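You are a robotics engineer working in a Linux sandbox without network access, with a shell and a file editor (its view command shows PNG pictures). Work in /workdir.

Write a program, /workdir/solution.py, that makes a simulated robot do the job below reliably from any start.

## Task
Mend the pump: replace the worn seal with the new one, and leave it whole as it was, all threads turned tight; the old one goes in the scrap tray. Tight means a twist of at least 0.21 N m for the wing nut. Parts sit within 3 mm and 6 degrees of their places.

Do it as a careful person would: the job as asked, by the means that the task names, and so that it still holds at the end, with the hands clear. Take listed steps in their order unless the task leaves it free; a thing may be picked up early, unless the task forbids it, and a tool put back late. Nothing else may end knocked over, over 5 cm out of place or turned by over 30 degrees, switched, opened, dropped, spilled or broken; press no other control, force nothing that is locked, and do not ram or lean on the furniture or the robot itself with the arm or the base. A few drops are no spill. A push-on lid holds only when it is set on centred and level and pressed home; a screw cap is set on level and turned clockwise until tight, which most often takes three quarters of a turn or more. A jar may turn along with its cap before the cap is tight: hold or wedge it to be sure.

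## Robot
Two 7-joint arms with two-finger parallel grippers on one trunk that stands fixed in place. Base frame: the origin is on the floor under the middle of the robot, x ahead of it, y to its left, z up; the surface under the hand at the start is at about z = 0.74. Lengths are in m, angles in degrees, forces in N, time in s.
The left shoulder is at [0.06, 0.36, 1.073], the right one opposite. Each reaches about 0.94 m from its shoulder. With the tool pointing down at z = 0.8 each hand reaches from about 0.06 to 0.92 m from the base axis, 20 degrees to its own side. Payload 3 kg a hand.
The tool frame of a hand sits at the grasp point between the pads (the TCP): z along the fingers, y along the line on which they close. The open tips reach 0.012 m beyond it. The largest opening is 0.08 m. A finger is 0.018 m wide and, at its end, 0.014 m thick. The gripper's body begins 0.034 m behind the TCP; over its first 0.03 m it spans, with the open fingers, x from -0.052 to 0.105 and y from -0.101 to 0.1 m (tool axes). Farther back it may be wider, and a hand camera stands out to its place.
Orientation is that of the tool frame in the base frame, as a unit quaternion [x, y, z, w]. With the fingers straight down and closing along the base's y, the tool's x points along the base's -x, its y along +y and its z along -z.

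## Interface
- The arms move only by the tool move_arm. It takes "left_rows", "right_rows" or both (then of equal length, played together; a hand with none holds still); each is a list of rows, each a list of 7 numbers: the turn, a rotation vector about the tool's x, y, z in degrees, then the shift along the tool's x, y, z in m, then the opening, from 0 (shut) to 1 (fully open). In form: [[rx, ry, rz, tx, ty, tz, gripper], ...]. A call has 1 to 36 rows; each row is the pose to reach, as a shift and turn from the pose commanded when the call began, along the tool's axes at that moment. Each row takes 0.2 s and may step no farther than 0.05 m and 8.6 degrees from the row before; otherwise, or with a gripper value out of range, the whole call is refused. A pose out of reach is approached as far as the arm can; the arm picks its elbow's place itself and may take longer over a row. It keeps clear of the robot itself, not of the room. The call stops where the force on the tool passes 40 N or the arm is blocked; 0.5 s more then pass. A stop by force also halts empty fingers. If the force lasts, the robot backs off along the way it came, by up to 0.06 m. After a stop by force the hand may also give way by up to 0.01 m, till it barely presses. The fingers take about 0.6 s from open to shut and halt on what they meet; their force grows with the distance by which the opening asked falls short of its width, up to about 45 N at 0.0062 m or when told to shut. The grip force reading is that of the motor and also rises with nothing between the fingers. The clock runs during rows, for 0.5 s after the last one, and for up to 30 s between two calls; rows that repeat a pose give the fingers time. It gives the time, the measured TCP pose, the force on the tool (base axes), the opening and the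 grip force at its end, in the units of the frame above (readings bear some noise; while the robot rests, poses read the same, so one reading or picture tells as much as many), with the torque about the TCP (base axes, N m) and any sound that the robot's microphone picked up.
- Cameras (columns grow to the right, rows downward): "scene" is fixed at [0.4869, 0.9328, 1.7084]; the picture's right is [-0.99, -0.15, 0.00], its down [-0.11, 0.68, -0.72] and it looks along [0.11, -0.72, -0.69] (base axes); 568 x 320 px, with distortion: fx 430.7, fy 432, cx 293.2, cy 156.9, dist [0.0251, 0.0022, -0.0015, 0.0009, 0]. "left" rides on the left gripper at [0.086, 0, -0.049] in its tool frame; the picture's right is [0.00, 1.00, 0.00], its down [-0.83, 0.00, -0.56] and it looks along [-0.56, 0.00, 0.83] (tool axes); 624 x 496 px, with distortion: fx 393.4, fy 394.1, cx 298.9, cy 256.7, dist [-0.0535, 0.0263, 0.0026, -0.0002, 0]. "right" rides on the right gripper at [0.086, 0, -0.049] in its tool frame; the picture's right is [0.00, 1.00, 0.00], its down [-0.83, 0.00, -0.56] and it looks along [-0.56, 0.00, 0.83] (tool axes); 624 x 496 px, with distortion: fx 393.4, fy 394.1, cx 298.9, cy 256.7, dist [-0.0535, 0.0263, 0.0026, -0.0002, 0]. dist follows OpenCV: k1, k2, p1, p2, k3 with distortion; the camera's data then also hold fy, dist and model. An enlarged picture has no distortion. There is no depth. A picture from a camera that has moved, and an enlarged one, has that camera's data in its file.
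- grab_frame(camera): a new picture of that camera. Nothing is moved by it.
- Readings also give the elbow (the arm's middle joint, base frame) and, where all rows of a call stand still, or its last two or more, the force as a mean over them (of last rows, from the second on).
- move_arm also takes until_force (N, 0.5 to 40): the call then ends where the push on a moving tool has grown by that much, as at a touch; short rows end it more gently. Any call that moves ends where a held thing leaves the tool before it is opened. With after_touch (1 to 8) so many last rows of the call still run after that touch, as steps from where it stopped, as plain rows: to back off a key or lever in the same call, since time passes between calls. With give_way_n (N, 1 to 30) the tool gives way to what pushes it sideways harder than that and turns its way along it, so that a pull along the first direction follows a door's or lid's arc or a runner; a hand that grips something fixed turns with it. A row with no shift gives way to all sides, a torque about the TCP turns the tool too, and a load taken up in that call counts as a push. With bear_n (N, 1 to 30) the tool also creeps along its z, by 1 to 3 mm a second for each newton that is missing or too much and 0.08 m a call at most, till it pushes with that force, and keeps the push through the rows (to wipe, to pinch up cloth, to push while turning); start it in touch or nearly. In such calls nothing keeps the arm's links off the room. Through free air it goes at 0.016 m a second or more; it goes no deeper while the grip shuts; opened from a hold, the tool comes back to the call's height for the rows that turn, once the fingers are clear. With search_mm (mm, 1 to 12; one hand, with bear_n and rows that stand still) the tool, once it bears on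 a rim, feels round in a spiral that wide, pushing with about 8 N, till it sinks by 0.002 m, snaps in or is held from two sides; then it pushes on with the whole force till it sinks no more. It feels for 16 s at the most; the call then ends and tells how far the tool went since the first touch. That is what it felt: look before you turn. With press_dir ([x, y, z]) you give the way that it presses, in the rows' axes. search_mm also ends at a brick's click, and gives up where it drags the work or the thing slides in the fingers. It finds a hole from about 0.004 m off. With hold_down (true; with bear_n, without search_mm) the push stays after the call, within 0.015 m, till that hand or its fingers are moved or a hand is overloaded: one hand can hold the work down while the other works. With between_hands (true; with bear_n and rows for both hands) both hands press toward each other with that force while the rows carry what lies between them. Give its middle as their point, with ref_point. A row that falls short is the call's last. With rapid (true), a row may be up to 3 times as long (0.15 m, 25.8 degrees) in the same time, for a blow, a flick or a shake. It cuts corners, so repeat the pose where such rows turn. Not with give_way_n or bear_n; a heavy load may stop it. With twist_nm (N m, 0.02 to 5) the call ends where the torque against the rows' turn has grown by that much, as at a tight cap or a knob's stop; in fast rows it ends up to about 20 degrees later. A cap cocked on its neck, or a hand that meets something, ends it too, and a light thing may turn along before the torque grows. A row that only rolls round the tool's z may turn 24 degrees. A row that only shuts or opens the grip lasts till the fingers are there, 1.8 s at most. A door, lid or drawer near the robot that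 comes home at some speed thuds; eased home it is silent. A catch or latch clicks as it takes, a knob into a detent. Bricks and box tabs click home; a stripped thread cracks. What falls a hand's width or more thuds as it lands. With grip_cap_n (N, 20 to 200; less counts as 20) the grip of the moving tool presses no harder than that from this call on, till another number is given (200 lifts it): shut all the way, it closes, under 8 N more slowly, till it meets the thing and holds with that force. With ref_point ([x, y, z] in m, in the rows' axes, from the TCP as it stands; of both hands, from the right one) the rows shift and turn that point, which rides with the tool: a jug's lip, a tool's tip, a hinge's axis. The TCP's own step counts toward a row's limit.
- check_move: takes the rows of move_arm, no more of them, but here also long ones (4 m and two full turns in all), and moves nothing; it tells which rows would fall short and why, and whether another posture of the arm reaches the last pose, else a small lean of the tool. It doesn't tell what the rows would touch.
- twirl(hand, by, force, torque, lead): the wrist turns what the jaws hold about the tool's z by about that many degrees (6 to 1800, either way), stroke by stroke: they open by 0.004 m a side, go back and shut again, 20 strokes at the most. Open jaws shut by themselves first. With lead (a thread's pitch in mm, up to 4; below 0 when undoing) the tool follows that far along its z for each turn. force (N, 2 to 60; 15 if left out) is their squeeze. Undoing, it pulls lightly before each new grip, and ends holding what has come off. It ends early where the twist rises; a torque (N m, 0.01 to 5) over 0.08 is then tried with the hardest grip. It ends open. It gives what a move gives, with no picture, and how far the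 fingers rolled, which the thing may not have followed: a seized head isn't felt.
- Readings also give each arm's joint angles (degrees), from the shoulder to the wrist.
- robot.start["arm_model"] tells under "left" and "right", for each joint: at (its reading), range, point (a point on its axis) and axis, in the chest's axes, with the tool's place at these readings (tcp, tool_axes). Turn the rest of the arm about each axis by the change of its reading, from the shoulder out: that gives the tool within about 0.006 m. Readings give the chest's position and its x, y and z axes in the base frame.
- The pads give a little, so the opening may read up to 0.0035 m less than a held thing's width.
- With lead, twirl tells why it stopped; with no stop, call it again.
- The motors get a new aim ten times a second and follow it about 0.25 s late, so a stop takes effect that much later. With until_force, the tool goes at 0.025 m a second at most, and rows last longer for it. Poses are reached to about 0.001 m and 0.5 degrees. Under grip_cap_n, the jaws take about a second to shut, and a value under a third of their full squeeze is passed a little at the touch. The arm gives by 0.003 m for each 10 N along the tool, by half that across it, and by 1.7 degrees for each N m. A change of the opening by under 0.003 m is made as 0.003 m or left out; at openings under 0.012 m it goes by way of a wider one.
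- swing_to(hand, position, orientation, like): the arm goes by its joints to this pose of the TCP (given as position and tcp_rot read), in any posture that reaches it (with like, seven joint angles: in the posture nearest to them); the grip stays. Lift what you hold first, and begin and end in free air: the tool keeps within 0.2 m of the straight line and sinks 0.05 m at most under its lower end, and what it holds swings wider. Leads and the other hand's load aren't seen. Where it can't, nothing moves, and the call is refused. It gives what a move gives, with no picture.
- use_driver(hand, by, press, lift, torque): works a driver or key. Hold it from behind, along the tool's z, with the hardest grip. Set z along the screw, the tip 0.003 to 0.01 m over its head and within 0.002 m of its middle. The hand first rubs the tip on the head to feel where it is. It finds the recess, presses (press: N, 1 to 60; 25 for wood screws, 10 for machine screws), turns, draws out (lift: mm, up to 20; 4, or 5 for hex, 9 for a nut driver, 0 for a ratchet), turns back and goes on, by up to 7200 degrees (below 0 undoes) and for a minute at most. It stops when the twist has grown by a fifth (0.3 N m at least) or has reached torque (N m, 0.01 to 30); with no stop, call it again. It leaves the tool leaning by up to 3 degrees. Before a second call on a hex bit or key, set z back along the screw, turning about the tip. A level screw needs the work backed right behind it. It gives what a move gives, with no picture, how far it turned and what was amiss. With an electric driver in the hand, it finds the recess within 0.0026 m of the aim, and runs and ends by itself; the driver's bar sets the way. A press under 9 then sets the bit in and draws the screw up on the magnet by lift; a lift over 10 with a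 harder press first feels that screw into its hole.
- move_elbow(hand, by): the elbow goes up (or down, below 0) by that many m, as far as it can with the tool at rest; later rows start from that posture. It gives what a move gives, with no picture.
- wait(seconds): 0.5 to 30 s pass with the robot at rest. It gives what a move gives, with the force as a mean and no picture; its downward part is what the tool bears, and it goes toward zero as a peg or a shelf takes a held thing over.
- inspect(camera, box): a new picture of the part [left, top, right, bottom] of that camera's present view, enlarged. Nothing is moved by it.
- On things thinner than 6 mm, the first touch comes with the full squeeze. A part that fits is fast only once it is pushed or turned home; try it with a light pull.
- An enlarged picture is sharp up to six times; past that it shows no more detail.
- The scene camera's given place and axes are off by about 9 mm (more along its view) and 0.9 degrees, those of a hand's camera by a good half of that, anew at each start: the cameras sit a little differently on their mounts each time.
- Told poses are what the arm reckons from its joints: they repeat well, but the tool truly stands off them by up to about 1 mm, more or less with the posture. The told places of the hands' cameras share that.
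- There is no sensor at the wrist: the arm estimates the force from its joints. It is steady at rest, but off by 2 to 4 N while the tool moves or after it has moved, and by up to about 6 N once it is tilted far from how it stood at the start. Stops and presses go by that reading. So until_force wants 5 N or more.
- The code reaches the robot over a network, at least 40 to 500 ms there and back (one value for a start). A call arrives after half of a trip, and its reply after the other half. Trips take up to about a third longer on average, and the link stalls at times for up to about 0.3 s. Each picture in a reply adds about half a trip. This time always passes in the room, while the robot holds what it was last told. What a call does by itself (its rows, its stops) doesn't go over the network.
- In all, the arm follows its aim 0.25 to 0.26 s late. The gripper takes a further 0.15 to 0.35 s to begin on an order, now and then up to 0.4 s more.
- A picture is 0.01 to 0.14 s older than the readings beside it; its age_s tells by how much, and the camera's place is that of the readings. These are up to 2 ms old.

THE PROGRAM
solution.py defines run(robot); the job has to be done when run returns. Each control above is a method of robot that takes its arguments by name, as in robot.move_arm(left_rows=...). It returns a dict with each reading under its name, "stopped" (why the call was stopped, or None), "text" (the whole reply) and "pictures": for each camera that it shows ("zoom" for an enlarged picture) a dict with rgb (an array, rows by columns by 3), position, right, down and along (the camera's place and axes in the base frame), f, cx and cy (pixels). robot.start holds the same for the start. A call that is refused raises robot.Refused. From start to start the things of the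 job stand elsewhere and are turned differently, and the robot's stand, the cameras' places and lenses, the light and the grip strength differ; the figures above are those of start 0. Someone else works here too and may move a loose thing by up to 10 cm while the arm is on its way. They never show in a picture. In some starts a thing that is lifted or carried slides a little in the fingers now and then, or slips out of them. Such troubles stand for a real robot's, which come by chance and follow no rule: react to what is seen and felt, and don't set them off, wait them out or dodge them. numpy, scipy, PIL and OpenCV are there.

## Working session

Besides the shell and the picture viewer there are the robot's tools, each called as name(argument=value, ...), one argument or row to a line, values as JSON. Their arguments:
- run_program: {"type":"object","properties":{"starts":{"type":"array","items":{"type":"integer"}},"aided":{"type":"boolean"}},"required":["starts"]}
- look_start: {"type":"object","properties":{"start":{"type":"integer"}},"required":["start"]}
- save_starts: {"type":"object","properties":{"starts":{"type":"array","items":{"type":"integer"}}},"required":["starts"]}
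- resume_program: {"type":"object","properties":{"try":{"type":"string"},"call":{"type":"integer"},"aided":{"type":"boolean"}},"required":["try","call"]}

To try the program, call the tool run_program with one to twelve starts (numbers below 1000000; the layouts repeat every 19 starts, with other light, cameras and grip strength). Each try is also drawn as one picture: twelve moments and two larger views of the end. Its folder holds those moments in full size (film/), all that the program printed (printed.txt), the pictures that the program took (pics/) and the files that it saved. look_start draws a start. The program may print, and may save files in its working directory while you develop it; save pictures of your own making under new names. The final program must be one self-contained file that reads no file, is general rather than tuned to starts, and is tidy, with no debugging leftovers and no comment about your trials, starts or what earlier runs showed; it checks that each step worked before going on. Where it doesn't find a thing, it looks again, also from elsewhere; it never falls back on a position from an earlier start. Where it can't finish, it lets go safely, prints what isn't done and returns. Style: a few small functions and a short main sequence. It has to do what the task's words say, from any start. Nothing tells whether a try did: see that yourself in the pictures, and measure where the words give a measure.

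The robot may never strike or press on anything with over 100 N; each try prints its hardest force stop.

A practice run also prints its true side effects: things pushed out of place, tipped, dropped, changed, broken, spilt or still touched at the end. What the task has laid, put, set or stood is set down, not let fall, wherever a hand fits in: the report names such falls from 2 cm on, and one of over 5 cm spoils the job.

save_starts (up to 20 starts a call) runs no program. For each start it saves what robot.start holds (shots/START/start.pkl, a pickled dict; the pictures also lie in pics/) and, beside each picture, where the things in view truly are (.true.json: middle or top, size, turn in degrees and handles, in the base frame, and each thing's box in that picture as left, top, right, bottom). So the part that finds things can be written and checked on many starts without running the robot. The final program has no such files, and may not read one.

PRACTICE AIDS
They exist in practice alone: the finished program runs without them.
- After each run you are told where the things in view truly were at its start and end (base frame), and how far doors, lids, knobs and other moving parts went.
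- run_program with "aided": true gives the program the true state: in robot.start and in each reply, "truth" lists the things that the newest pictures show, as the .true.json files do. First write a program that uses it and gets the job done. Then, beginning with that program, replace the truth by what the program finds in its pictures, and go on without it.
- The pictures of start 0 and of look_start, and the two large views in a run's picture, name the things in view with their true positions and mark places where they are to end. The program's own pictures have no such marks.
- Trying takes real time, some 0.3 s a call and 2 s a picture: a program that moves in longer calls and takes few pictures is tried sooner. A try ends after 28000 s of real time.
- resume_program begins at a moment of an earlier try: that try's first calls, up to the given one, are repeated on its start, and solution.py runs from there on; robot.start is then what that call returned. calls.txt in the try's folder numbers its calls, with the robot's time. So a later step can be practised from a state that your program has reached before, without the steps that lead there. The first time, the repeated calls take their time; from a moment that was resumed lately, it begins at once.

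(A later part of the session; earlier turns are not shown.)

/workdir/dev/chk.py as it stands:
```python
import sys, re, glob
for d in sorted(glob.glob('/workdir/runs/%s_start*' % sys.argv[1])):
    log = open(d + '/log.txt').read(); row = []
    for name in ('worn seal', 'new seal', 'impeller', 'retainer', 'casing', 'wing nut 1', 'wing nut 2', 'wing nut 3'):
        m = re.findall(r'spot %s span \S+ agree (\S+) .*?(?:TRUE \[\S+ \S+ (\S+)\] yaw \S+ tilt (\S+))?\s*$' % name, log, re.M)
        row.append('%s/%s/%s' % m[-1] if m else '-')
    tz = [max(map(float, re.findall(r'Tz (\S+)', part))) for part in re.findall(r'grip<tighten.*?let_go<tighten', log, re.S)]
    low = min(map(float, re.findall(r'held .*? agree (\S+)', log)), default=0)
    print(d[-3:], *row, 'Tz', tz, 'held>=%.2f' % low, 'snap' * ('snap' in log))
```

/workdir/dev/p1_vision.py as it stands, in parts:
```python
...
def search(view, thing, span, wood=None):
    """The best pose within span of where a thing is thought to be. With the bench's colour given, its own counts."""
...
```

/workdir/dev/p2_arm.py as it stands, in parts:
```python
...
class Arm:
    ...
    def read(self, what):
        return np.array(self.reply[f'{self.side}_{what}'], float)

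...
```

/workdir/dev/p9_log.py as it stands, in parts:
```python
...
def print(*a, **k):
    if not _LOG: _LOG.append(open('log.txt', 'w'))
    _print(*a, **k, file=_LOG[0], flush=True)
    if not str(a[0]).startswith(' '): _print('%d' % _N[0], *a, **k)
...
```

run_program(
  starts=[510,519,520,521,522,523,524,525,526,527,528,529],
  aided=true,
)

```text
start 510: the program ran to its end; ended at 1061 s after 440 calls; force stops 0; side effects: none; picture: runs/064_start510/film.png
truly, at the start (base frame, m): new seal middle [0.719, -0.047, 0.747], turned -134.0 degrees; three eared casing middle [0.676, 0.11, 0.823], turned -90.0 degrees; wing nut middle [0.726, 0.11, 0.826], turned -90.0 degrees; wing nut middle [0.653, 0.156, 0.826], turned -90.0 degrees; wing nut middle [0.653, 0.064, 0.826], turned -90.0 degrees; scrap top [0.735, -0.14, 0.744], turned -90.0 degrees; scrap tray middle [0.735, -0.14, 0.751], turned -90.0 degrees
truly, at the end (base frame, m): new seal middle [0.675, 0.11, 0.796], turned -80.0 degrees; three eared casing middle [0.676, 0.11, 0.823], turned -90.0 degrees; wing nut middle [0.726, 0.11, 0.826], turned -34.0 degrees; wing nut middle [0.653, 0.156, 0.826], turned 38.0 degrees; wing nut middle [0.653, 0.064, 0.826], turned 30.0 degrees; worn seal middle [0.738, -0.138, 0.751], turned -79.0 degrees; scrap top [0.735, -0.14, 0.744], turned -90.0 degrees
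301 The wing nut 3 is tight, at a twist of 0.57 N m.
382 The wing nut 2 is tight, at a twist of 0.57 N m.
438 The wing nut 1 is tight, at a twist of 0.57 N m.
438 The pump is mended and the worn seal is in the tray.

start 519: the program ran to its end; ended at 998 s after 393 calls; force stops 0; side effects: none; picture: runs/064_start519/film.png
truly, at the start (base frame, m): new seal middle [0.67, 0.148, 0.747], turned -25.0 degrees; three eared casing middle [0.626, 0.06, 0.823], turned -90.0 degrees; impeller retainer middle [0.625, 0.06, 0.828], turned -90.0 degrees; wing nut middle [0.676, 0.06, 0.826], turned -90.0 degrees; wing nut middle [0.603, 0.106, 0.826], turned -90.0 degrees; wing nut middle [0.603, 0.014, 0.826], turned -90.0 degrees; scrap top [0.602, -0.1, 0.744], turned -124.0 degrees; scrap tray middle [0.602, -0.1, 0.751], turned -124.0 degrees; leaflet middle [0.876, -0.073, 0.873], turned -80.0 degrees
truly, at the end (base frame, m): new seal middle [0.625, 0.059, 0.796], turned 60.0 degrees; three eared casing middle [0.626, 0.06, 0.823], turned -90.0 degrees; wing nut middle [0.676, 0.06, 0.826], turned -27.0 degrees; wing nut middle [0.603, 0.106, 0.826], turned 31.0 degrees; wing nut middle [0.603, 0.014, 0.826], turned 42.0 degrees; worn seal middle [0.6, -0.099, 0.751], turned -112.0 degrees; scrap top [0.602, -0.1, 0.744], turned -124.0 degrees
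292 The wing nut 3 is tight, at a twist of 0.69 N m.
341 The wing nut 2 is tight, at a twist of 0.68 N m.
391 The wing nut 1 is tight, at a twist of 0.88 N m.
391 The pump is mended and the worn seal is in the tray.

start 520: the program ran to its end; ended at 1099 s after 411 calls; force stops 0; side effects: none; picture: runs/064_start520/film.png
truly, at the start (base frame, m): new seal middle [0.772, 0.233, 0.747], turned 15.0 degrees; three eared casing middle [0.726, 0.11, 0.823], turned -90.0 degrees; wing nut middle [0.776, 0.11, 0.826], turned -90.0 degrees; wing nut middle [0.703, 0.156, 0.826], turned -90.0 degrees; wing nut middle [0.703, 0.064, 0.826], turned -90.0 degrees; scrap top [0.785, -0.14, 0.744], turned -90.0 degrees; scrap tray middle [0.785, -0.14, 0.751], turned -90.0 degrees
truly, at the end (base frame, m): new seal middle [0.725, 0.11, 0.796], turned 70.0 degrees; three eared casing middle [0.726, 0.11, 0.823], turned -90.0 degrees; wing nut middle [0.776, 0.11, 0.826], turned -34.0 degrees; wing nut middle [0.703, 0.156, 0.826], turned 49.0 degrees; wing nut middle [0.703, 0.064, 0.826], turned 29.0 degrees; worn seal middle [0.787, -0.132, 0.751], turned -86.0 degrees; scrap top [0.785, -0.14, 0.744], turned -90.0 degrees
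304 The wing nut 3 is tight, at a twist of 0.53 N m.
357 The wing nut 2 is tight, at a twist of 0.47 N m.
409 The wing nut 1 is tight, at a twist of 0.61 N m.
409 The pump is mended and the worn seal is in the tray.

start 521: the program ran to its end; ended at 1211 s after 409 calls; force stops 0; side effects: none; picture: runs/064_start521/film.png
truly, at the start (base frame, m): new seal middle [0.677, -0.128, 0.747], turned 56.0 degrees; three eared casing middle [0.726, 0.01, 0.823], turned -90.0 degrees; wing nut middle [0.776, 0.01, 0.826], turned -90.0 degrees; wing nut middle [0.703, 0.056, 0.826], turned -90.0 degrees; wing nut middle [0.703, -0.036, 0.826], turned -90.0 degrees; scrap top [0.785, -0.24, 0.744], turned -90.0 degrees; scrap tray middle [0.785, -0.24, 0.751], turned -90.0 degrees
truly, at the end (base frame, m): new seal middle [0.725, 0.01, 0.796], turned 21.0 degrees; three eared casing middle [0.727, 0.01, 0.823], turned -90.0 degrees; wing nut middle [0.776, 0.01, 0.826], turned -32.0 degrees; wing nut middle [0.703, 0.056, 0.826], turned 41.0 degrees; wing nut middle [0.703, -0.036, 0.826], turned -41.0 degrees; worn seal middle [0.786, -0.235, 0.751], turned -83.0 degrees; scrap top [0.785, -0.24, 0.744], turned -90.0 degrees
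301 The wing nut 3 is tight, at a twist of 0.60 N m.
355 The wing nut 2 is tight, at a twist of 0.77 N m.
407 The wing nut 1 is tight, at a twist of 0.60 N m.
407 The pump is mended and the worn seal is in the tray.

start 522: the program ran to its end; ended at 1102 s after 431 calls; force stops 1, the hardest at 40 N; side effects: none; picture: runs/064_start522/film.png
truly, at the start (base frame, m): new seal middle [0.667, 0.271, 0.747], turned -58.0 degrees; three eared casing middle [0.626, 0.11, 0.823], turned -90.0 degrees; impeller retainer middle [0.625, 0.11, 0.828], turned -90.0 degrees; wing nut middle [0.676, 0.11, 0.826], turned -90.0 degrees; wing nut middle [0.603, 0.156, 0.826], turned -90.0 degrees; wing nut middle [0.603, 0.064, 0.826], turned -90.0 degrees; scrap top [0.613, -0.048, 0.744], turned 125.0 degrees; scrap tray middle [0.613, -0.048, 0.751], turned 125.0 degrees
truly, at the end (base frame, m): new seal middle [0.625, 0.11, 0.796], turned -63.0 degrees; three eared casing middle [0.626, 0.11, 0.823], turned -89.0 degrees; impeller retainer middle [0.625, 0.11, 0.828], turned -93.0 degrees; wing nut middle [0.676, 0.11, 0.826], turned -45.0 degrees; wing nut middle [0.603, 0.156, 0.826], turned 47.0 degrees; wing nut middle [0.603, 0.064, 0.826], turned 32.0 degrees; worn seal middle [0.611, -0.047, 0.751], turned -107.0 degrees; scrap top [0.613, -0.048, 0.744], turned 125.0 degrees
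328 The wing nut 3 is tight, at a twist of 0.72 N m.
379 The wing nut 2 is tight, at a twist of 0.79 N m.
429 The wing nut 1 is tight, at a twist of 0.76 N m.
429 The pump is mended and the worn seal is in the tray.

start 523: the program ran to its end; ended at 1032 s after 401 calls; force stops 0; side effects: none; picture: runs/064_start523/film.png
truly, at the start (base frame, m): new seal middle [0.543, -0.045, 0.747], turned 39.0 degrees; three eared casing middle [0.726, 0.06, 0.823], turned -90.0 degrees; impeller retainer middle [0.725, 0.06, 0.828], turned -90.0 degrees; wing nut middle [0.776, 0.06, 0.826], turned -90.0 degrees; wing nut middle [0.703, 0.106, 0.826], turned -90.0 degrees; wing nut middle [0.703, 0.014, 0.826], turned -90.0 degrees; scrap top [0.749, -0.166, 0.744], turned 164.0 degrees; leaflet middle [0.963, 0.02, 0.873], turned -84.0 degrees; scrap tray middle [0.749, -0.166, 0.751], turned 164.0 degrees
truly, at the end (base frame, m): new seal middle [0.725, 0.06, 0.796], turned 35.0 degrees; three eared casing middle [0.726, 0.059, 0.823], turned -90.0 degrees; impeller retainer middle [0.725, 0.06, 0.828], turned -95.0 degrees; wing nut middle [0.776, 0.06, 0.826], turned -31.0 degrees; wing nut middle [0.703, 0.106, 0.826], turned 43.0 degrees; wing nut middle [0.703, 0.014, 0.826], turned 32.0 degrees; worn seal middle [0.749, -0.165, 0.751], turned -99.0 degrees; scrap top [0.749, -0.166, 0.744], turned 164.0 degrees
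299 The wing nut 3 is tight, at a twist of 0.67 N m.
347 The wing nut 2 is tight, at a twist of 0.66 N m.
399 The wing nut 1 is tight, at a twist of 0.67 N m.
399 The pump is mended and the worn seal is in the tray.

start 524: the program ran to its end; ended at 1054 s after 430 calls; force stops 0; side effects: none; picture: runs/064_start524/film.png
truly, at the start (base frame, m): new seal middle [0.657, 0.157, 0.747], turned 103.0 degrees; three eared casing middle [0.726, 0.01, 0.823], turned -90.0 degrees; impeller retainer middle [0.725, 0.01, 0.828], turned -90.0 degrees; wing nut middle [0.776, 0.01, 0.826], turned -90.0 degrees; wing nut middle [0.703, 0.056, 0.826], turned -90.0 degrees; wing nut middle [0.703, -0.036, 0.826], turned -90.0 degrees; scrap top [0.601, -0.11, 0.744], turned -14.0 degrees; scrap tray middle [0.601, -0.11, 0.751], turned -14.0 degrees
truly, at the end (base frame, m): new seal middle [0.725, 0.01, 0.796], turned 97.0 degrees; three eared casing middle [0.726, 0.01, 0.823], turned -90.0 degrees; impeller retainer middle [0.725, 0.01, 0.828], turned -93.0 degrees; wing nut middle [0.776, 0.01, 0.826], turned -34.0 degrees; wing nut middle [0.703, 0.056, 0.826], turned 52.0 degrees; wing nut middle [0.703, -0.036, 0.826], turned 21.0 degrees; worn seal middle [0.6, -0.109, 0.751], turned -95.0 degrees; scrap top [0.601, -0.11, 0.744], turned -14.0 degrees
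191 Trying again: the impeller left the fingers
216 found impeller [503. -75. 748.] tilt 0 in 25 calls TRUE [0.503, -0.075, 0.749] yaw -90.0 tilt 0
325 The wing nut 3 is tight, at a twist of 0.66 N m.
379 The wing nut 2 is tight, at a twist of 0.80 N m.
428 The wing nut 1 is tight, at a twist of 0.63 N m.
428 The pump is mended and the worn seal is in the tray.

start 525: the program ran to its end; ended at 1047 s after 408 calls; force stops 0; side effects: none; picture: runs/064_start525/film.png
truly, at the start (base frame, m): new seal middle [0.655, -0.117, 0.747], turned -174.0 degrees; three eared casing middle [0.676, 0.01, 0.823], turned -90.0 degrees; wing nut middle [0.726, 0.01, 0.826], turned -90.0 degrees; wing nut middle [0.653, 0.056, 0.826], turned -90.0 degrees; wing nut middle [0.653, -0.036, 0.826], turned -90.0 degrees; scrap top [0.735, -0.24, 0.744], turned -90.0 degrees; scrap tray middle [0.735, -0.24, 0.751], turned -90.0 degrees
truly, at the end (base frame, m): new seal middle [0.675, 0.01, 0.796], turned -133.0 degrees; three eared casing middle [0.676, 0.01, 0.823], turned -90.0 degrees; wing nut middle [0.726, 0.01, 0.826], turned -44.0 degrees; wing nut middle [0.653, 0.056, 0.826], turned 42.0 degrees; wing nut middle [0.653, -0.036, 0.826], turned 24.0 degrees; worn seal middle [0.738, -0.238, 0.751], turned -84.0 degrees; scrap top [0.735, -0.24, 0.744], turned -90.0 degrees
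303 The wing nut 3 is tight, at a twist of 0.89 N m.
356 The wing nut 2 is tight, at a twist of 0.68 N m.
406 The wing nut 1 is tight, at a twist of 0.76 N m.
406 The pump is mended and the worn seal is in the tray.

start 526: the program ran to its end; ended at 1164 s after 420 calls; force stops 0; side effects: none; picture: runs/064_start526/film.png
truly, at the start (base frame, m): new seal middle [0.609, 0.214, 0.747], turned 60.0 degrees; three eared casing middle [0.626, 0.06, 0.823], turned -90.0 degrees; wing nut middle [0.676, 0.06, 0.826], turned -90.0 degrees; wing nut middle [0.603, 0.106, 0.826], turned -90.0 degrees; wing nut middle [0.603, 0.014, 0.826], turned -90.0 degrees; scrap top [0.685, -0.19, 0.744], turned -90.0 degrees; scrap tray middle [0.685, -0.19, 0.751], turned -90.0 degrees; leaflet middle [0.851, 0.148, 0.873], turned -82.0 degrees
truly, at the end (base frame, m): new seal middle [0.625, 0.06, 0.796], turned 70.0 degrees; three eared casing middle [0.626, 0.06, 0.823], turned -90.0 degrees; wing nut middle [0.676, 0.06, 0.826], turned -28.0 degrees; wing nut middle [0.603, 0.106, 0.826], turned 49.0 degrees; wing nut middle [0.603, 0.014, 0.826], turned 16.0 degrees; worn seal middle [0.689, -0.193, 0.751], turned -86.0 degrees; scrap top [0.685, -0.19, 0.744], turned -90.0 degrees
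201 Trying again: the impeller is not where it was
214 found impeller [480. 237. 749.] tilt 0 in 13 calls TRUE [0.48, 0.237, 0.749] yaw -89.0 tilt 0
318 The wing nut 3 is tight, at a twist of 0.62 N m.
367 The wing nut 2 is tight, at a twist of 0.76 N m.
418 The wing nut 1 is tight, at a twist of 0.81 N m.
418 The pump is mended and the worn seal is in the tray.

start 527: the program ran to its end; ended at 988 s after 386 calls; force stops 0; side effects: none; picture: runs/064_start527/film.png
truly, at the start (base frame, m): new seal middle [0.607, 0.007, 0.747], turned 66.0 degrees; three eared casing middle [0.626, 0.16, 0.823], turned -90.0 degrees; impeller retainer middle [0.625, 0.16, 0.828], turned -90.0 degrees; wing nut middle [0.676, 0.16, 0.826], turned -90.0 degrees; wing nut middle [0.603, 0.206, 0.826], turned -90.0 degrees; wing nut middle [0.603, 0.114, 0.826], turned -90.0 degrees; scrap top [0.685, -0.09, 0.744], turned -90.0 degrees; scrap tray middle [0.685, -0.09, 0.751], turned -90.0 degrees
truly, at the end (base frame, m): new seal middle [0.626, 0.16, 0.796], turned 76.0 degrees; three eared casing middle [0.626, 0.16, 0.823], turned -90.0 degrees; impeller retainer middle [0.625, 0.16, 0.828], turned -94.0 degrees; wing nut middle [0.676, 0.16, 0.826], turned -25.0 degrees; wing nut middle [0.603, 0.206, 0.826], turned 53.0 degrees; wing nut middle [0.603, 0.114, 0.826], turned 31.0 degrees; worn seal middle [0.686, -0.089, 0.751], turned -89.0 degrees; scrap top [0.685, -0.09, 0.744], turned -90.0 degrees
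287 The wing nut 3 is tight, at a twist of 0.68 N m.
336 The wing nut 2 is tight, at a twist of 0.70 N m.
384 The wing nut 1 is tight, at a twist of 0.72 N m.
384 The pump is mended and the worn seal is in the tray.

start 528: the program ran to its end; ended at 1067 s after 413 calls; force stops 0; side effects: none; picture: runs/064_start528/film.png
truly, at the start (base frame, m): new seal middle [0.805, -0.002, 0.747], turned 128.0 degrees; three eared casing middle [0.726, 0.11, 0.823], turned -90.0 degrees; wing nut middle [0.776, 0.11, 0.826], turned -90.0 degrees; wing nut middle [0.703, 0.156, 0.826], turned -90.0 degrees; wing nut middle [0.703, 0.064, 0.826], turned -90.0 degrees; scrap top [0.785, -0.14, 0.744], turned -90.0 degrees; scrap tray middle [0.785, -0.14, 0.751], turned -90.0 degrees
truly, at the end (base frame, m): new seal middle [0.725, 0.11, 0.796], turned -73.0 degrees; three eared casing middle [0.726, 0.11, 0.823], turned -90.0 degrees; wing nut middle [0.776, 0.11, 0.826], turned -23.0 degrees; wing nut middle [0.703, 0.156, 0.826], turned 35.0 degrees; wing nut middle [0.703, 0.064, 0.826], turned 29.0 degrees; worn seal middle [0.788, -0.139, 0.751], turned -84.0 degrees; scrap top [0.785, -0.14, 0.744], turned -90.0 degrees
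308 The wing nut 3 is tight, at a twist of 0.84 N m.
356 The wing nut 2 is tight, at a twist of 0.79 N m.
411 The wing nut 1 is tight, at a twist of 1.01 N m.
411 The pump is mended and the worn seal is in the tray.

start 529: the program ran to its end; ended at 1099 s after 407 calls; force stops 1, the hardest at 40 N; side effects: none; picture: runs/064_start529/film.png
truly, at the start (base frame, m): new seal middle [0.719, -0.047, 0.747], turned -134.0 degrees; three eared casing middle [0.676, 0.11, 0.823], turned -90.0 degrees; impeller retainer middle [0.675, 0.11, 0.828], turned -90.0 degrees; wing nut middle [0.726, 0.11, 0.826], turned -90.0 degrees; wing nut middle [0.653, 0.156, 0.826], turned -90.0 degrees; wing nut middle [0.653, 0.064, 0.826], turned -90.0 degrees; scrap top [0.735, -0.14, 0.744], turned -90.0 degrees; scrap tray middle [0.735, -0.14, 0.751], turned -90.0 degrees
truly, at the end (base frame, m): new seal middle [0.675, 0.11, 0.796], turned -80.0 degrees; three eared casing middle [0.676, 0.11, 0.823], turned -90.0 degrees; impeller retainer middle [0.675, 0.11, 0.828], turned -91.0 degrees; wing nut middle [0.726, 0.11, 0.826], turned -45.0 degrees; wing nut middle [0.653, 0.156, 0.826], turned 39.0 degrees; wing nut middle [0.653, 0.064, 0.826], turned 34.0 degrees; worn seal middle [0.737, -0.14, 0.751], turned -84.0 degrees; scrap top [0.735, -0.14, 0.744], turned -90.0 degrees
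306 The wing nut 3 is tight, at a twist of 0.79 N m.
356 The wing nut 2 is tight, at a twist of 0.62 N m.
405 The wing nut 1 is tight, at a twist of 0.62 N m.
405 The pump is mended and the worn seal is in the tray.
```

```bash
cd /workdir; awk '/wing nut 3 is tight/{f=1} f{print} /wing nut 2 is tight/{exit}' runs/064_start521/log.txt | cut -c1-230; cd dev; python3 chk.py 064
```

```text
The wing nut 3 is tight, at a twist of 0.60 N m.
    301 grasp wing nut 2 [ 0.545  -0.0307  0.7401] yaw 159.3 tilt 0 left [  0.545   -0.0307   0.7541  -0.      -0.     -20.6519] opening 0.0222
  302 918s l travel<take n10 [ 0.5452 -0.0302  0.8042] [ -0.1  -0.3 -20.7] F [0.2, -0.6, 1.0] Tz -0.09 gap 0.0222  
    303 spot wing nut 2 span 0.008 agree 0.52 [ 0.5448 -0.0307  0.7401] yaw 159.4 tilt 0 moved [-0.2 -0.1  0. ] TRUE [0.544, -0.03, 0.748] yaw -20.0 tilt 0
  304 921s l settle<take n2 [ 0.5451 -0.0311  0.7763] [  0.    0.  -20.7] F [-0.8, -0.4, -1.6] Tz 0.06 gap 0.0222  
  305 swing err [ 0.3 -0.4  0.3] 
  306 925s l lower<take n9 [ 0.5448 -0.0309  0.7537] [  0.    0.  -20.7] F [-1.2, -0.1, 0.7] Tz -0.03 gap 0.0222  
  307 926s l grip<take n2 [ 0.5448 -0.0308  0.7537] [  0.    0.  -20.7] F [-1.2, -0.1, 0.4] Tz -0.04 gap 0.0111  
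  308 928s l pick<fetch n3 [ 0.5444 -0.0307  0.779 ] [  0.    0.  -20.7] F [0.9, 0.3, -1.0] Tz -0.15 gap 0.0111  
  309 933s l travel<bring n17 [ 0.7034 -0.0367  0.8519] [ 0.3  0.  65. ] F [0.0, -0.3, -1.8] Tz -0.06 gap 0.0111  
    310 held wing nut 2 agree 0.53 [ 0.     -0.0005  0.0141] yaw 0.3 tilt 180 TRUE [0.703, -0.037, 0.847] yaw 66.0 tilt 0
    310 hold changed [-0.    0.5  -0.09] yaw -0.3
  311 935s l settle<bring n2 [ 0.703  -0.0358  0.8524] [ 0.1 -0.1 64.9] F [-0.6, -0.2, -1.5] Tz -0.02 gap 0.0111  
  312 swing err [0.1 0.5 0.1] 
  313 938s l lower<screw_on n6 [ 0.7032 -0.0358  0.8383] [ 0.1 -0.1 64.9] F [2.0, -0.2, -0.1] Tz -0.03 gap 0.0111  
  314 941s l comes_along<screw_on n9 [ 0.703  -0.0369  0.8378] [  -0.1   -0.1 -115. ] F [8.1, -4.6, -9.3] Tz 0.05 gap 0.0111  
  315 946s l run_down<screw_on n15 [ 0.7032 -0.0365  0.8377] [-0.1  0.1 65.3] F [0.7, -1.0, -0.5] Tz 0.01 gap 0.0111  
  316 949s l run_down<screw_on n8 [ 0.7032 -0.0366  0.8373] [   0.1   -0.1 -114.7] F [-0.6, -1.5, 0.2] Tz -0.06 gap 0.0111  
  317 954s l run_down<screw_on n15 [ 0.7034 -0.0362  0.8381] [ 0.1  0.2 65. ] F [2.5, -1.1, -0.3] Tz -0.04 gap 0.0111  
  318 957s l run_down<screw_on n8 [ 0.7032 -0.0368  0.8374] [  -0.1   -0.2 -115.3] F [3.1, -2.4, 0.5] Tz 0.02 gap 0.0111  
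  319 962s l run_down<screw_on n15 [ 0.7032 -0.0368  0.8373] [ 0.1  0.1 65.3] F [0.9, -2.2, 0.6] Tz -0.03 gap 0.0111  
  320 965s l run_down<screw_on n8 [ 0.7035 -0.0363  0.8367] [  -0.1   -0.1 -114.8] F [-1.0, -0.9, 0.4] Tz -0.05 gap 0.0111  
  321 970s l run_down<screw_on n15 [ 0.7034 -0.0364  0.8364] [ 0.2 -0.  65.3] F [0.1, -1.5, -0.9] Tz -0.09 gap 0.0111  
  322 973s l run_down<screw_on n8 [ 0.7034 -0.0366  0.836 ] [  -0.1   -0.1 -115.1] F [-1.5, -1.5, 0.2] Tz -0.07 gap 0.0111  
  323 978s l run_down<screw_on n15 [ 0.7036 -0.0362  0.8359] [ 0.1  0.1 65. ] F [2.6, -1.7, -1.2] Tz -0.09 gap 0.0111  
  324 981s l run_down<screw_on n8 [ 0.7032 -0.0367  0.8355] [  -0.    -0.2 -114.7] F [4.8, -4.2, -0.7] Tz 0.05 gap 0.0111  
  325 986s l run_down<screw_on n15 [ 0.7033 -0.0366  0.8354] [-0.2  0.1 65.4] F [1.5, -1.7, 0.3] Tz -0.04 gap 0.0111  
  326 988s l run_down<screw_on n8 [ 0.7034 -0.0364  0.835 ] [   0.1   -0.1 -114.7] F [-0.8, -1.2, -0.4] Tz 0.02 gap 0.0111  
  327 993s l run_down<screw_on n15 [ 0.7034 -0.0366  0.8354] [ 0.1  0.3 65.3] F [0.2, -1.1, -0.1] Tz -0.06 gap 0.0111  
  328 996s l run_down<screw_on n8 [ 0.7034 -0.0366  0.8349] [   0.1   -0.2 -114.9] F [-0.6, 0.9, -0.1] Tz -0.05 gap 0.0111  
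  329 1001s l run_down<screw_on n15 [ 0.7034 -0.0364  0.8349] [-0.2 -0.1 65.1] F [1.2, -2.9, 0.6] Tz -0.15 gap 0.0111  
  330 1004s l run_down<screw_on n8 [ 0.7034 -0.0367  0.8344] [  -0.2    0.  -115.2] F [3.0, -3.1, 0.3] Tz 0.01 gap 0.0111  
  331 1009s l run_down<screw_on n15 [ 0.7036 -0.0365  0.8341] [-0.2  0.1 65.1] F [0.3, -1.5, -1.2] Tz -0.14 gap 0.0111  
  332 1013s l run_down<screw_on n8 [ 0.7034 -0.0364  0.8338] [   0.2    0.1 -114.7] F [-0.5, 0.0, 0.9] Tz -0.05 gap 0.0111  
  333 1018s l run_down<screw_on n15 [ 0.7033 -0.0365  0.834 ] [-0.2  0.  65.3] F [0.5, -0.1, -1.5] Tz -0.05 gap 0.0111  
  334 1021s l run_down<screw_on n8 [ 0.7034 -0.0363  0.8336] [   0.1   -0.1 -114.7] F [1.6, 1.6, 0.2] Tz 0.01 gap 0.0111  
  335 1026s l run_down<screw_on n15 [ 0.7031 -0.0368  0.8327] [-0.1  0.1 65.3] F [1.1, -1.9, -1.3] Tz -0.04 gap 0.0111  
  336 1028s l run_down<screw_on n8 [ 0.7036 -0.0361  0.8321] [   0.1   -0.1 -115.2] F [2.0, -0.1, 0.1] Tz -0.11 gap 0.0111  
  337 1034s l run_down<screw_on n15 [ 0.7033 -0.0363  0.8327] [-0.2 -0.3 65.3] F [1.7, -2.7, 1.0] Tz -0.18 gap 0.0111  
  338 1036s l run_down<screw_on n8 [ 0.7031 -0.0365  0.8326] [ 0.   0.  -9.5] F [-1.0, -1.1, 0.1] Tz 0.08 gap 0.0111  stopped in row 5 (left hand): the torque grew by the amount asked; the commanded pose is now the measured one
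  339 1038s l grip<let_go n2 [ 0.7031 -0.0366  0.8328] [ 0.1 -0.  -9.6] F [-0.6, -1.5, -0.3] Tz -0.08 gap 0.016  
  340 1039s l let_go<leave n3 [ 0.7034 -0.0365  0.8829] [ 0.   0.  -9.6] F [0.2, 0.5, 0.0] Tz 0.0 gap 0.0161  
    341 spot wing nut 2 span 0.004 agree 0.55 [ 0.704  -0.0367  0.8181] yaw 169.3 tilt 0 moved [ 0.6 -0.2  0. ] TRUE [0.703, -0.036, 0.826] yaw -10.0 tilt 0
  342 1042s l settle<tighten n2 [ 0.7044 -0.0361  0.8611] [  0.    0.  -10.6] F [0.1, -1.0, -0.7] Tz 0.04 gap 0.0161  
  343 swing err [0.4 0.5 0.2] 
  344 1046s l lower<tighten n8 [ 0.704  -0.0365  0.8413] [  0.    0.  -10.6] F [-0.6, -1.5, 0.8] Tz -0.01 gap 0.0161  
  345 1047s l grip<tighten n2 [ 0.704  -0.0367  0.8415] [  0.    0.  -10.4] F [0.1, -3.3, 0.7] Tz 0.16 gap 0.002  
  346 1049s l tighten<screw_on n2 [ 0.704  -0.0367  0.8415] [  0.    0.  -14.9] F [-0.2, -2.1, 1.1] Tz 0.32 gap 0.002  
  347 1050s l tighten<screw_on n2 [ 0.7039 -0.0368  0.8415] [  0.   0. -20.] F [0.4, -1.8, 1.2] Tz 0.39 gap 0.0021  
  348 1051s l tighten<screw_on n2 [ 0.7039 -0.0368  0.8415] [  0.    0.  -24.8] F [-1.8, 0.1, 0.8] Tz 0.46 gap 0.0021  
  349 1053s l tighten<screw_on n2 [ 0.7039 -0.0369  0.8415] [  0.    0.  -29.8] F [-3.1, -1.2, 0.4] Tz 0.41 gap 0.0021  
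  350 1054s l tighten<screw_on n2 [ 0.7039 -0.0369  0.8415] [  0.    0.  -34.6] F [-0.8, -0.3, -0.5] Tz 0.44 gap 0.0022  
  351 1056s l tighten<screw_on n2 [ 0.7038 -0.037   0.8415] [  0.    0.  -39.4] F [-1.5, -0.2, 0.0] Tz 0.64 gap 0.0023  
  352 1057s l tighten<screw_on n2 [ 0.7039 -0.037   0.8416] [ -0.   -0.1 -44.4] F [-2.6, -0.3, 0.9] Tz 0.77 gap 0.0029  
  353 1059s l grip<let_go n2 [ 0.7039 -0.037   0.8415] [ -0.   -0.1 -45.7] F [-0.7, -0.3, -0.5] Tz -0.04 gap 0.0168  
  354 1060s l let_go<tighten n3 [ 0.7045 -0.0364  0.8912] [ -0.   -0.1 -45.7] F [-0.2, 0.5, 0.9] Tz -0.01 gap 0.0168  
    355 spot wing nut 2 span 0.004 agree 0.58 [ 0.7036 -0.0366  0.8181] yaw -40.4 tilt 0 moved [ 0.2 -0.1  0. ] TRUE [0.703, -0.036, 0.826] yaw -41.0 tilt 0
The wing nut 2 is tight, at a twist of 0.77 N m.
510 0.73/0.751/0 0.78/0.796/0 0.63/0.812/0 0.78/0.828/0 0.52/0.823/0 0.59/0.826/0 0.48/0.826/0 0.59/0.826/0 Tz [0.57, 0.57, 0.57] held>=0.50 snap
519 0.72/0.751/0 0.82/0.796/0 0.66/0.812/0 0.68/0.828/0 0.56/0.823/0 0.60/0.826/0 0.62/0.826/0 0.46/0.826/0 Tz [0.69, 0.68, 0.88] held>=0.47 snap
520 0.73/0.751/0 0.84/0.796/0 0.62/0.812/0 0.74/0.828/0 0.54/0.823/0 0.57/0.826/0 0.62/0.826/0 0.48/0.826/0 Tz [0.54, 0.51, 0.61] held>=0.52 snap
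521 0.71/0.751/0 0.84/0.796/0 0.57/0.812/0 0.78/0.828/0 0.60/0.823/0 0.63/0.826/0 0.58/0.826/0 0.57/0.826/0 Tz [0.6, 0.77, 0.6] held>=0.46 snap
522 0.66/0.751/0 0.72/0.796/0 0.65/0.812/0 0.74/0.828/0 0.55/0.823/0 0.63/0.826/0 0.66/0.826/0 0.54/0.826/0 Tz [0.42, 0.84, 0.79, 0.76] held>=0.48 snap
523 0.71/0.751/0 0.82/0.796/0 0.59/0.812/0 0.81/0.828/0 0.62/0.823/0 0.61/0.826/0 0.62/0.826/0 0.58/0.826/0 Tz [0.67, 0.66, 0.67] held>=0.50 snap
524 0.63/0.751/0 0.73/0.796/0 0.65/0.812/0 0.75/0.828/0 0.55/0.823/0 0.65/0.826/0 0.64/0.826/0 0.56/0.826/0 Tz [0.66, 0.8, 0.63] held>=0.50 snap
525 0.73/0.751/0 0.82/0.796/0 0.62/0.812/0 0.76/0.828/0 0.54/0.823/0 0.63/0.826/0 0.65/0.826/0 0.53/0.826/0 Tz [0.89, 0.68, 0.76] held>=0.45 snap
526 0.76/0.751/0 0.86/0.796/0 0.57/0.812/0 0.78/0.828/0 0.63/0.823/0 0.60/0.826/0 0.59/0.826/0 0.55/0.826/0 Tz [0.62, 0.76, 0.81] held>=0.47 snap
527 0.74/0.751/0 0.85/0.796/0 0.59/0.812/0 0.75/0.828/0 0.65/0.823/0 0.68/0.826/0 0.70/0.826/0 0.58/0.826/0 Tz [0.68, 0.7, 0.72] held>=0.48 snap
528 0.73/0.751/0 0.80/0.796/0 0.65/0.812/0 0.72/0.828/0 0.61/0.823/0 0.63/0.826/0 0.63/0.826/0 0.53/0.826/0 Tz [0.84, 0.79, 1.01] held>=0.50 snap
529 0.76/0.751/0 0.82/0.796/0 0.56/0.812/0 0.76/0.828/0 0.64/0.823/0 0.63/0.826/0 0.67/0.826/0 0.59/0.826/0 Tz [0.79, 0.62, 0.62] held>=0.48 snap
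```

```bash
cd /workdir; cat > dev/t_tq.py <<'EOF'
import re, sys, glob
for f in sorted(glob.glob('/workdir/runs/%s_start*/log.txt' % sys.argv[1])):
    L = open(f).read().split('\n'); cur = None
    for i, l in enumerate(L):
        if 'grip<tighten' in l:
            prev = [x for x in L[i - 14:i] if 'run_down' in x]
            sp = [x for x in L[i - 6:i] if 'spot wing' in x]
            def ym(x): return float(re.findall(r'\[([^\]]*)\]', x)[1].split()[2])
            def tz(x): return float(re.search(r'Tz (\S+)', x).group(1))
            j = i; seq = []
            while 'tighten<' in L[j + 1] or j == i:
                j += 1
                if 'tighten<' not in L[j]: break
                seq.append('%.0f:%.2f' % (ym(L[j]), tz(L[j])))
            end = [x for x in L[j:j + 5] if 'spot wing' in x]
            print(f[-11:-8], end[0].split()[4] if end else '?', 'stop %.0f' % ym(prev[-1]) if prev else '', 'true', sp[-1].split('TRUE')[-1].split('yaw')[1].split()[0] if sp and 'TRUE' in sp[-1] else '?', 'T0 %.2f' % tz(l), ' '.join(seq), '-> true', end[0].split('TRUE')[-1].split('yaw')[1].split()[0] if end and 'TRUE' in end[0] else '?')
EOF
python3 dev/t_tq.py 064; python3 dev/t_tq.py 060 | awk '$2==2'; grep -l crack runs/0[4-6]*/log.txt
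```

```text
510 3 stop -59 true -33.0 T0 -0.08 -37:0.57 -> true -34.0
510 2 stop 22 true -159.0 T0 -0.09 17:-0.07 12:-0.02 7:-0.04 2:-0.04 -3:-0.09 -8:-0.05 -13:0.08 -18:0.09 -23:0.03 -28:-0.02 -33:0.11 -38:0.13 -43:0.11 -48:0.00 -53:-0.06 -58:-0.09 -63:-0.16 -68:-0.14 -73:-0.06 -78:-0.06 -83:-0.07 -88:-0.08 -93:-0.07 -98:-0.10 -103:-0.07 -108:0.03 -113:0.01 -118:0.00 -123:0.08 -127:0.11 -132:0.03 -137:0.26 -142:0.27 -147:0.52 -152:0.57 -> true 30.0
510 1 stop 60 true 64.0 T0 -0.01 59:0.36 54:0.37 50:0.43 44:0.54 40:0.49 35:0.54 30:0.57 -> true 38.0
519 3 stop -20 true -15.0 T0 0.04 -19:0.33 -24:0.47 -29:0.69 -> true -27.0
519 2 stop 46 true 50.0 T0 -0.05 46:0.39 41:0.68 -> true 42.0
519 1 stop 16 true 38.0 T0 0.22 34:0.74 29:0.74 24:0.88 -> true 31.0
520 3 stop -15 true -12.0 T0 0.04 -18:0.20 -22:0.33 -28:0.37 -32:0.52 -37:0.54 -42:0.53 -> true -34.0
520 2 stop 50 true 51.0 T0 -0.12 46:0.26 41:0.32 37:0.36 32:0.50 27:0.51 22:0.47 -> true 29.0
520 1 stop -100 true 81.0 T0 -0.08 -104:-0.03 -108:0.24 -114:0.23 -118:0.35 -123:0.39 -128:0.48 -133:0.61 -> true 49.0
521 3 stop -18 true -16.0 T0 -0.20 -19:0.35 -24:0.44 -29:0.51 -34:0.60 -> true -32.0
521 2 stop -10 true -10.0 T0 0.16 -15:0.32 -20:0.39 -25:0.46 -30:0.41 -35:0.44 -39:0.64 -44:0.77 -> true -41.0
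521 1 stop 59 true 62.0 T0 -0.05 59:0.27 54:0.28 49:0.38 44:0.43 39:0.60 -> true 41.0
522 ? stop -59 true 121.0 T0 0.11 -64:0.16 -69:0.03 -74:0.23 -79:0.20 -84:0.27 -89:0.33 -94:0.22 -99:0.11 -104:-0.02 -109:0.20 -114:0.18 -119:0.09 -124:0.18 -129:0.11 -134:0.01 -139:0.20 -144:0.02 -149:0.31 -154:-0.03 -159:0.03 -164:0.14 -169:0.12 -174:0.08 -179:0.22 -184:0.42 -189:0.37 -194:0.20 -199:0.42 -> true ?
522 3  true ? T0 0.43 -24:0.61 -28:0.66 -33:0.62 -38:0.59 -43:0.83 -48:0.84 -53:0.72 -> true -45.0
522 2 stop 15 true 40.0 T0 0.10 36:0.52 31:0.79 -> true 32.0
522 1 stop 29 true 54.0 T0 -0.12 50:0.54 46:0.76 -> true 47.0
523 3 stop -54 true -28.0 T0 -0.01 -31:0.50 -36:0.67 -> true -31.0
523 2 stop 9 true 33.0 T0 0.10 29:0.66 -> true 32.0
523 1 stop 66 true 63.0 T0 0.09 59:0.40 54:0.30 49:0.53 44:0.56 40:0.67 -> true 43.0
524 3 stop -18 true -17.0 T0 0.06 -22:0.56 -26:0.49 -31:0.54 -36:0.66 -> true -34.0
524 2 stop 42 true 46.0 T0 0.15 41:0.49 36:0.57 31:0.62 26:0.57 22:0.68 16:0.80 -> true 21.0
524 1 stop 56 true 61.0 T0 0.02 56:0.47 51:0.63 -> true 52.0
525 3 stop -17 true -16.0 T0 0.23 -21:0.55 -26:0.52 -31:0.58 -35:0.68 -40:0.68 -46:0.66 -50:0.89 -> true -45.0
525 2 stop 45 true 47.0 T0 0.07 42:0.41 37:0.41 32:0.43 27:0.60 22:0.68 -> true 24.0
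525 1 stop 30 true 54.0 T0 -0.08 50:0.40 45:0.48 40:0.76 -> true 42.0
526 3 stop -52 true -26.0 T0 0.06 -30:0.62 -> true -28.0
526 2 stop 7 true 17.0 T0 0.15 14:0.66 9:0.76 -> true 16.0
526 1 stop 62 true 66.0 T0 0.23 62:0.51 57:0.71 52:0.74 47:0.81 -> true 49.0
527 3 stop -17 true -17.0 T0 0.09 -21:0.53 -26:0.68 -> true -25.0
527 2 stop 20 true 33.0 T0 0.09 29:0.70 -> true 31.0
527 1 stop 32 true 56.0 T0 0.03 52:0.72 -> true 53.0
528 3 stop -18 true -16.0 T0 0.27 -20:0.68 -25:0.84 -> true -23.0
528 2 stop 6 true 31.0 T0 0.13 28:0.79 -> true 29.0
528 1 stop 57 true 62.0 T0 0.30 58:0.62 53:0.67 48:0.68 43:0.70 38:0.72 33:0.85 28:1.01 -> true 35.0
529 3 stop -16 true -16.0 T0 0.15 -21:0.36 -26:0.52 -31:0.56 -35:0.63 -40:0.70 -45:0.65 -50:0.79 -> true -45.0
529 2 stop 46 true 46.0 T0 -0.01 42:0.51 37:0.50 32:0.62 -> true 34.0
529 1 stop 18 true 40.0 T0 -0.07 36:0.62 -> true 39.0
485 2 stop 45 true 47.0 T0 -0.23 43:0.19 37:0.16 33:0.32 28:0.35 23:0.46 18:0.41 13:0.54 8:0.58 -> true 16.0
486 2 stop 14 true 36.0 T0 -0.23 32:0.23 28:0.36 23:0.44 18:0.45 13:0.42 -> true 19.0
487 2 stop 40 true 46.0 T0 0.12 43:0.43 38:0.45 33:0.71 -> true 34.0
488 2 stop 47 true 45.0 T0 0.02 41:0.49 36:0.54 31:0.72 -> true 32.0
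489 2 stop 43 true 49.0 T0 0.02 44:0.36 39:0.44 35:0.58 -> true 36.0
490 2 stop 46 true 45.0 T0 0.13 41:0.68 36:0.53 31:0.75 -> true 33.0
491 2 stop 6 true -174.0 T0 0.04 0:0.09 -4:0.09 -9:-0.04 -14:0.00 -20:-0.12 -24:-0.01 -29:-0.01 -34:-0.13 -39:0.06 -44:-0.02 -50:0.04 -54:0.10 -59:0.17 -64:0.16 -69:0.12 -74:0.13 -79:0.19 -84:0.21 -90:0.09 -94:0.05 -100:0.02 -104:-0.05 -109:-0.04 -114:-0.02 -119:0.16 -124:0.19 -129:0.25 -134:0.39 -139:0.51 -144:0.50 -148:0.62 -> true 33.0
492 2 stop 10 true 32.0 T0 0.10 29:0.66 -> true 30.0
493 2 stop 42 true 51.0 T0 -0.29 47:0.22 42:0.14 37:0.32 32:0.28 27:0.40 22:0.33 -> true 29.0
494 2 stop 45 true 49.0 T0 0.12 44:0.49 40:0.61 35:0.64 30:0.65 25:0.66 20:0.72 -> true 25.0
495 2 stop 48 true 46.0 T0 0.17 42:0.68 37:0.59 32:0.67 27:0.79 -> true 29.0
496 2 stop -5 true -6.0 T0 0.14 -11:0.42 -16:0.54 -21:0.60 -26:0.63 -30:0.63 -36:0.76 -> true -31.0
```

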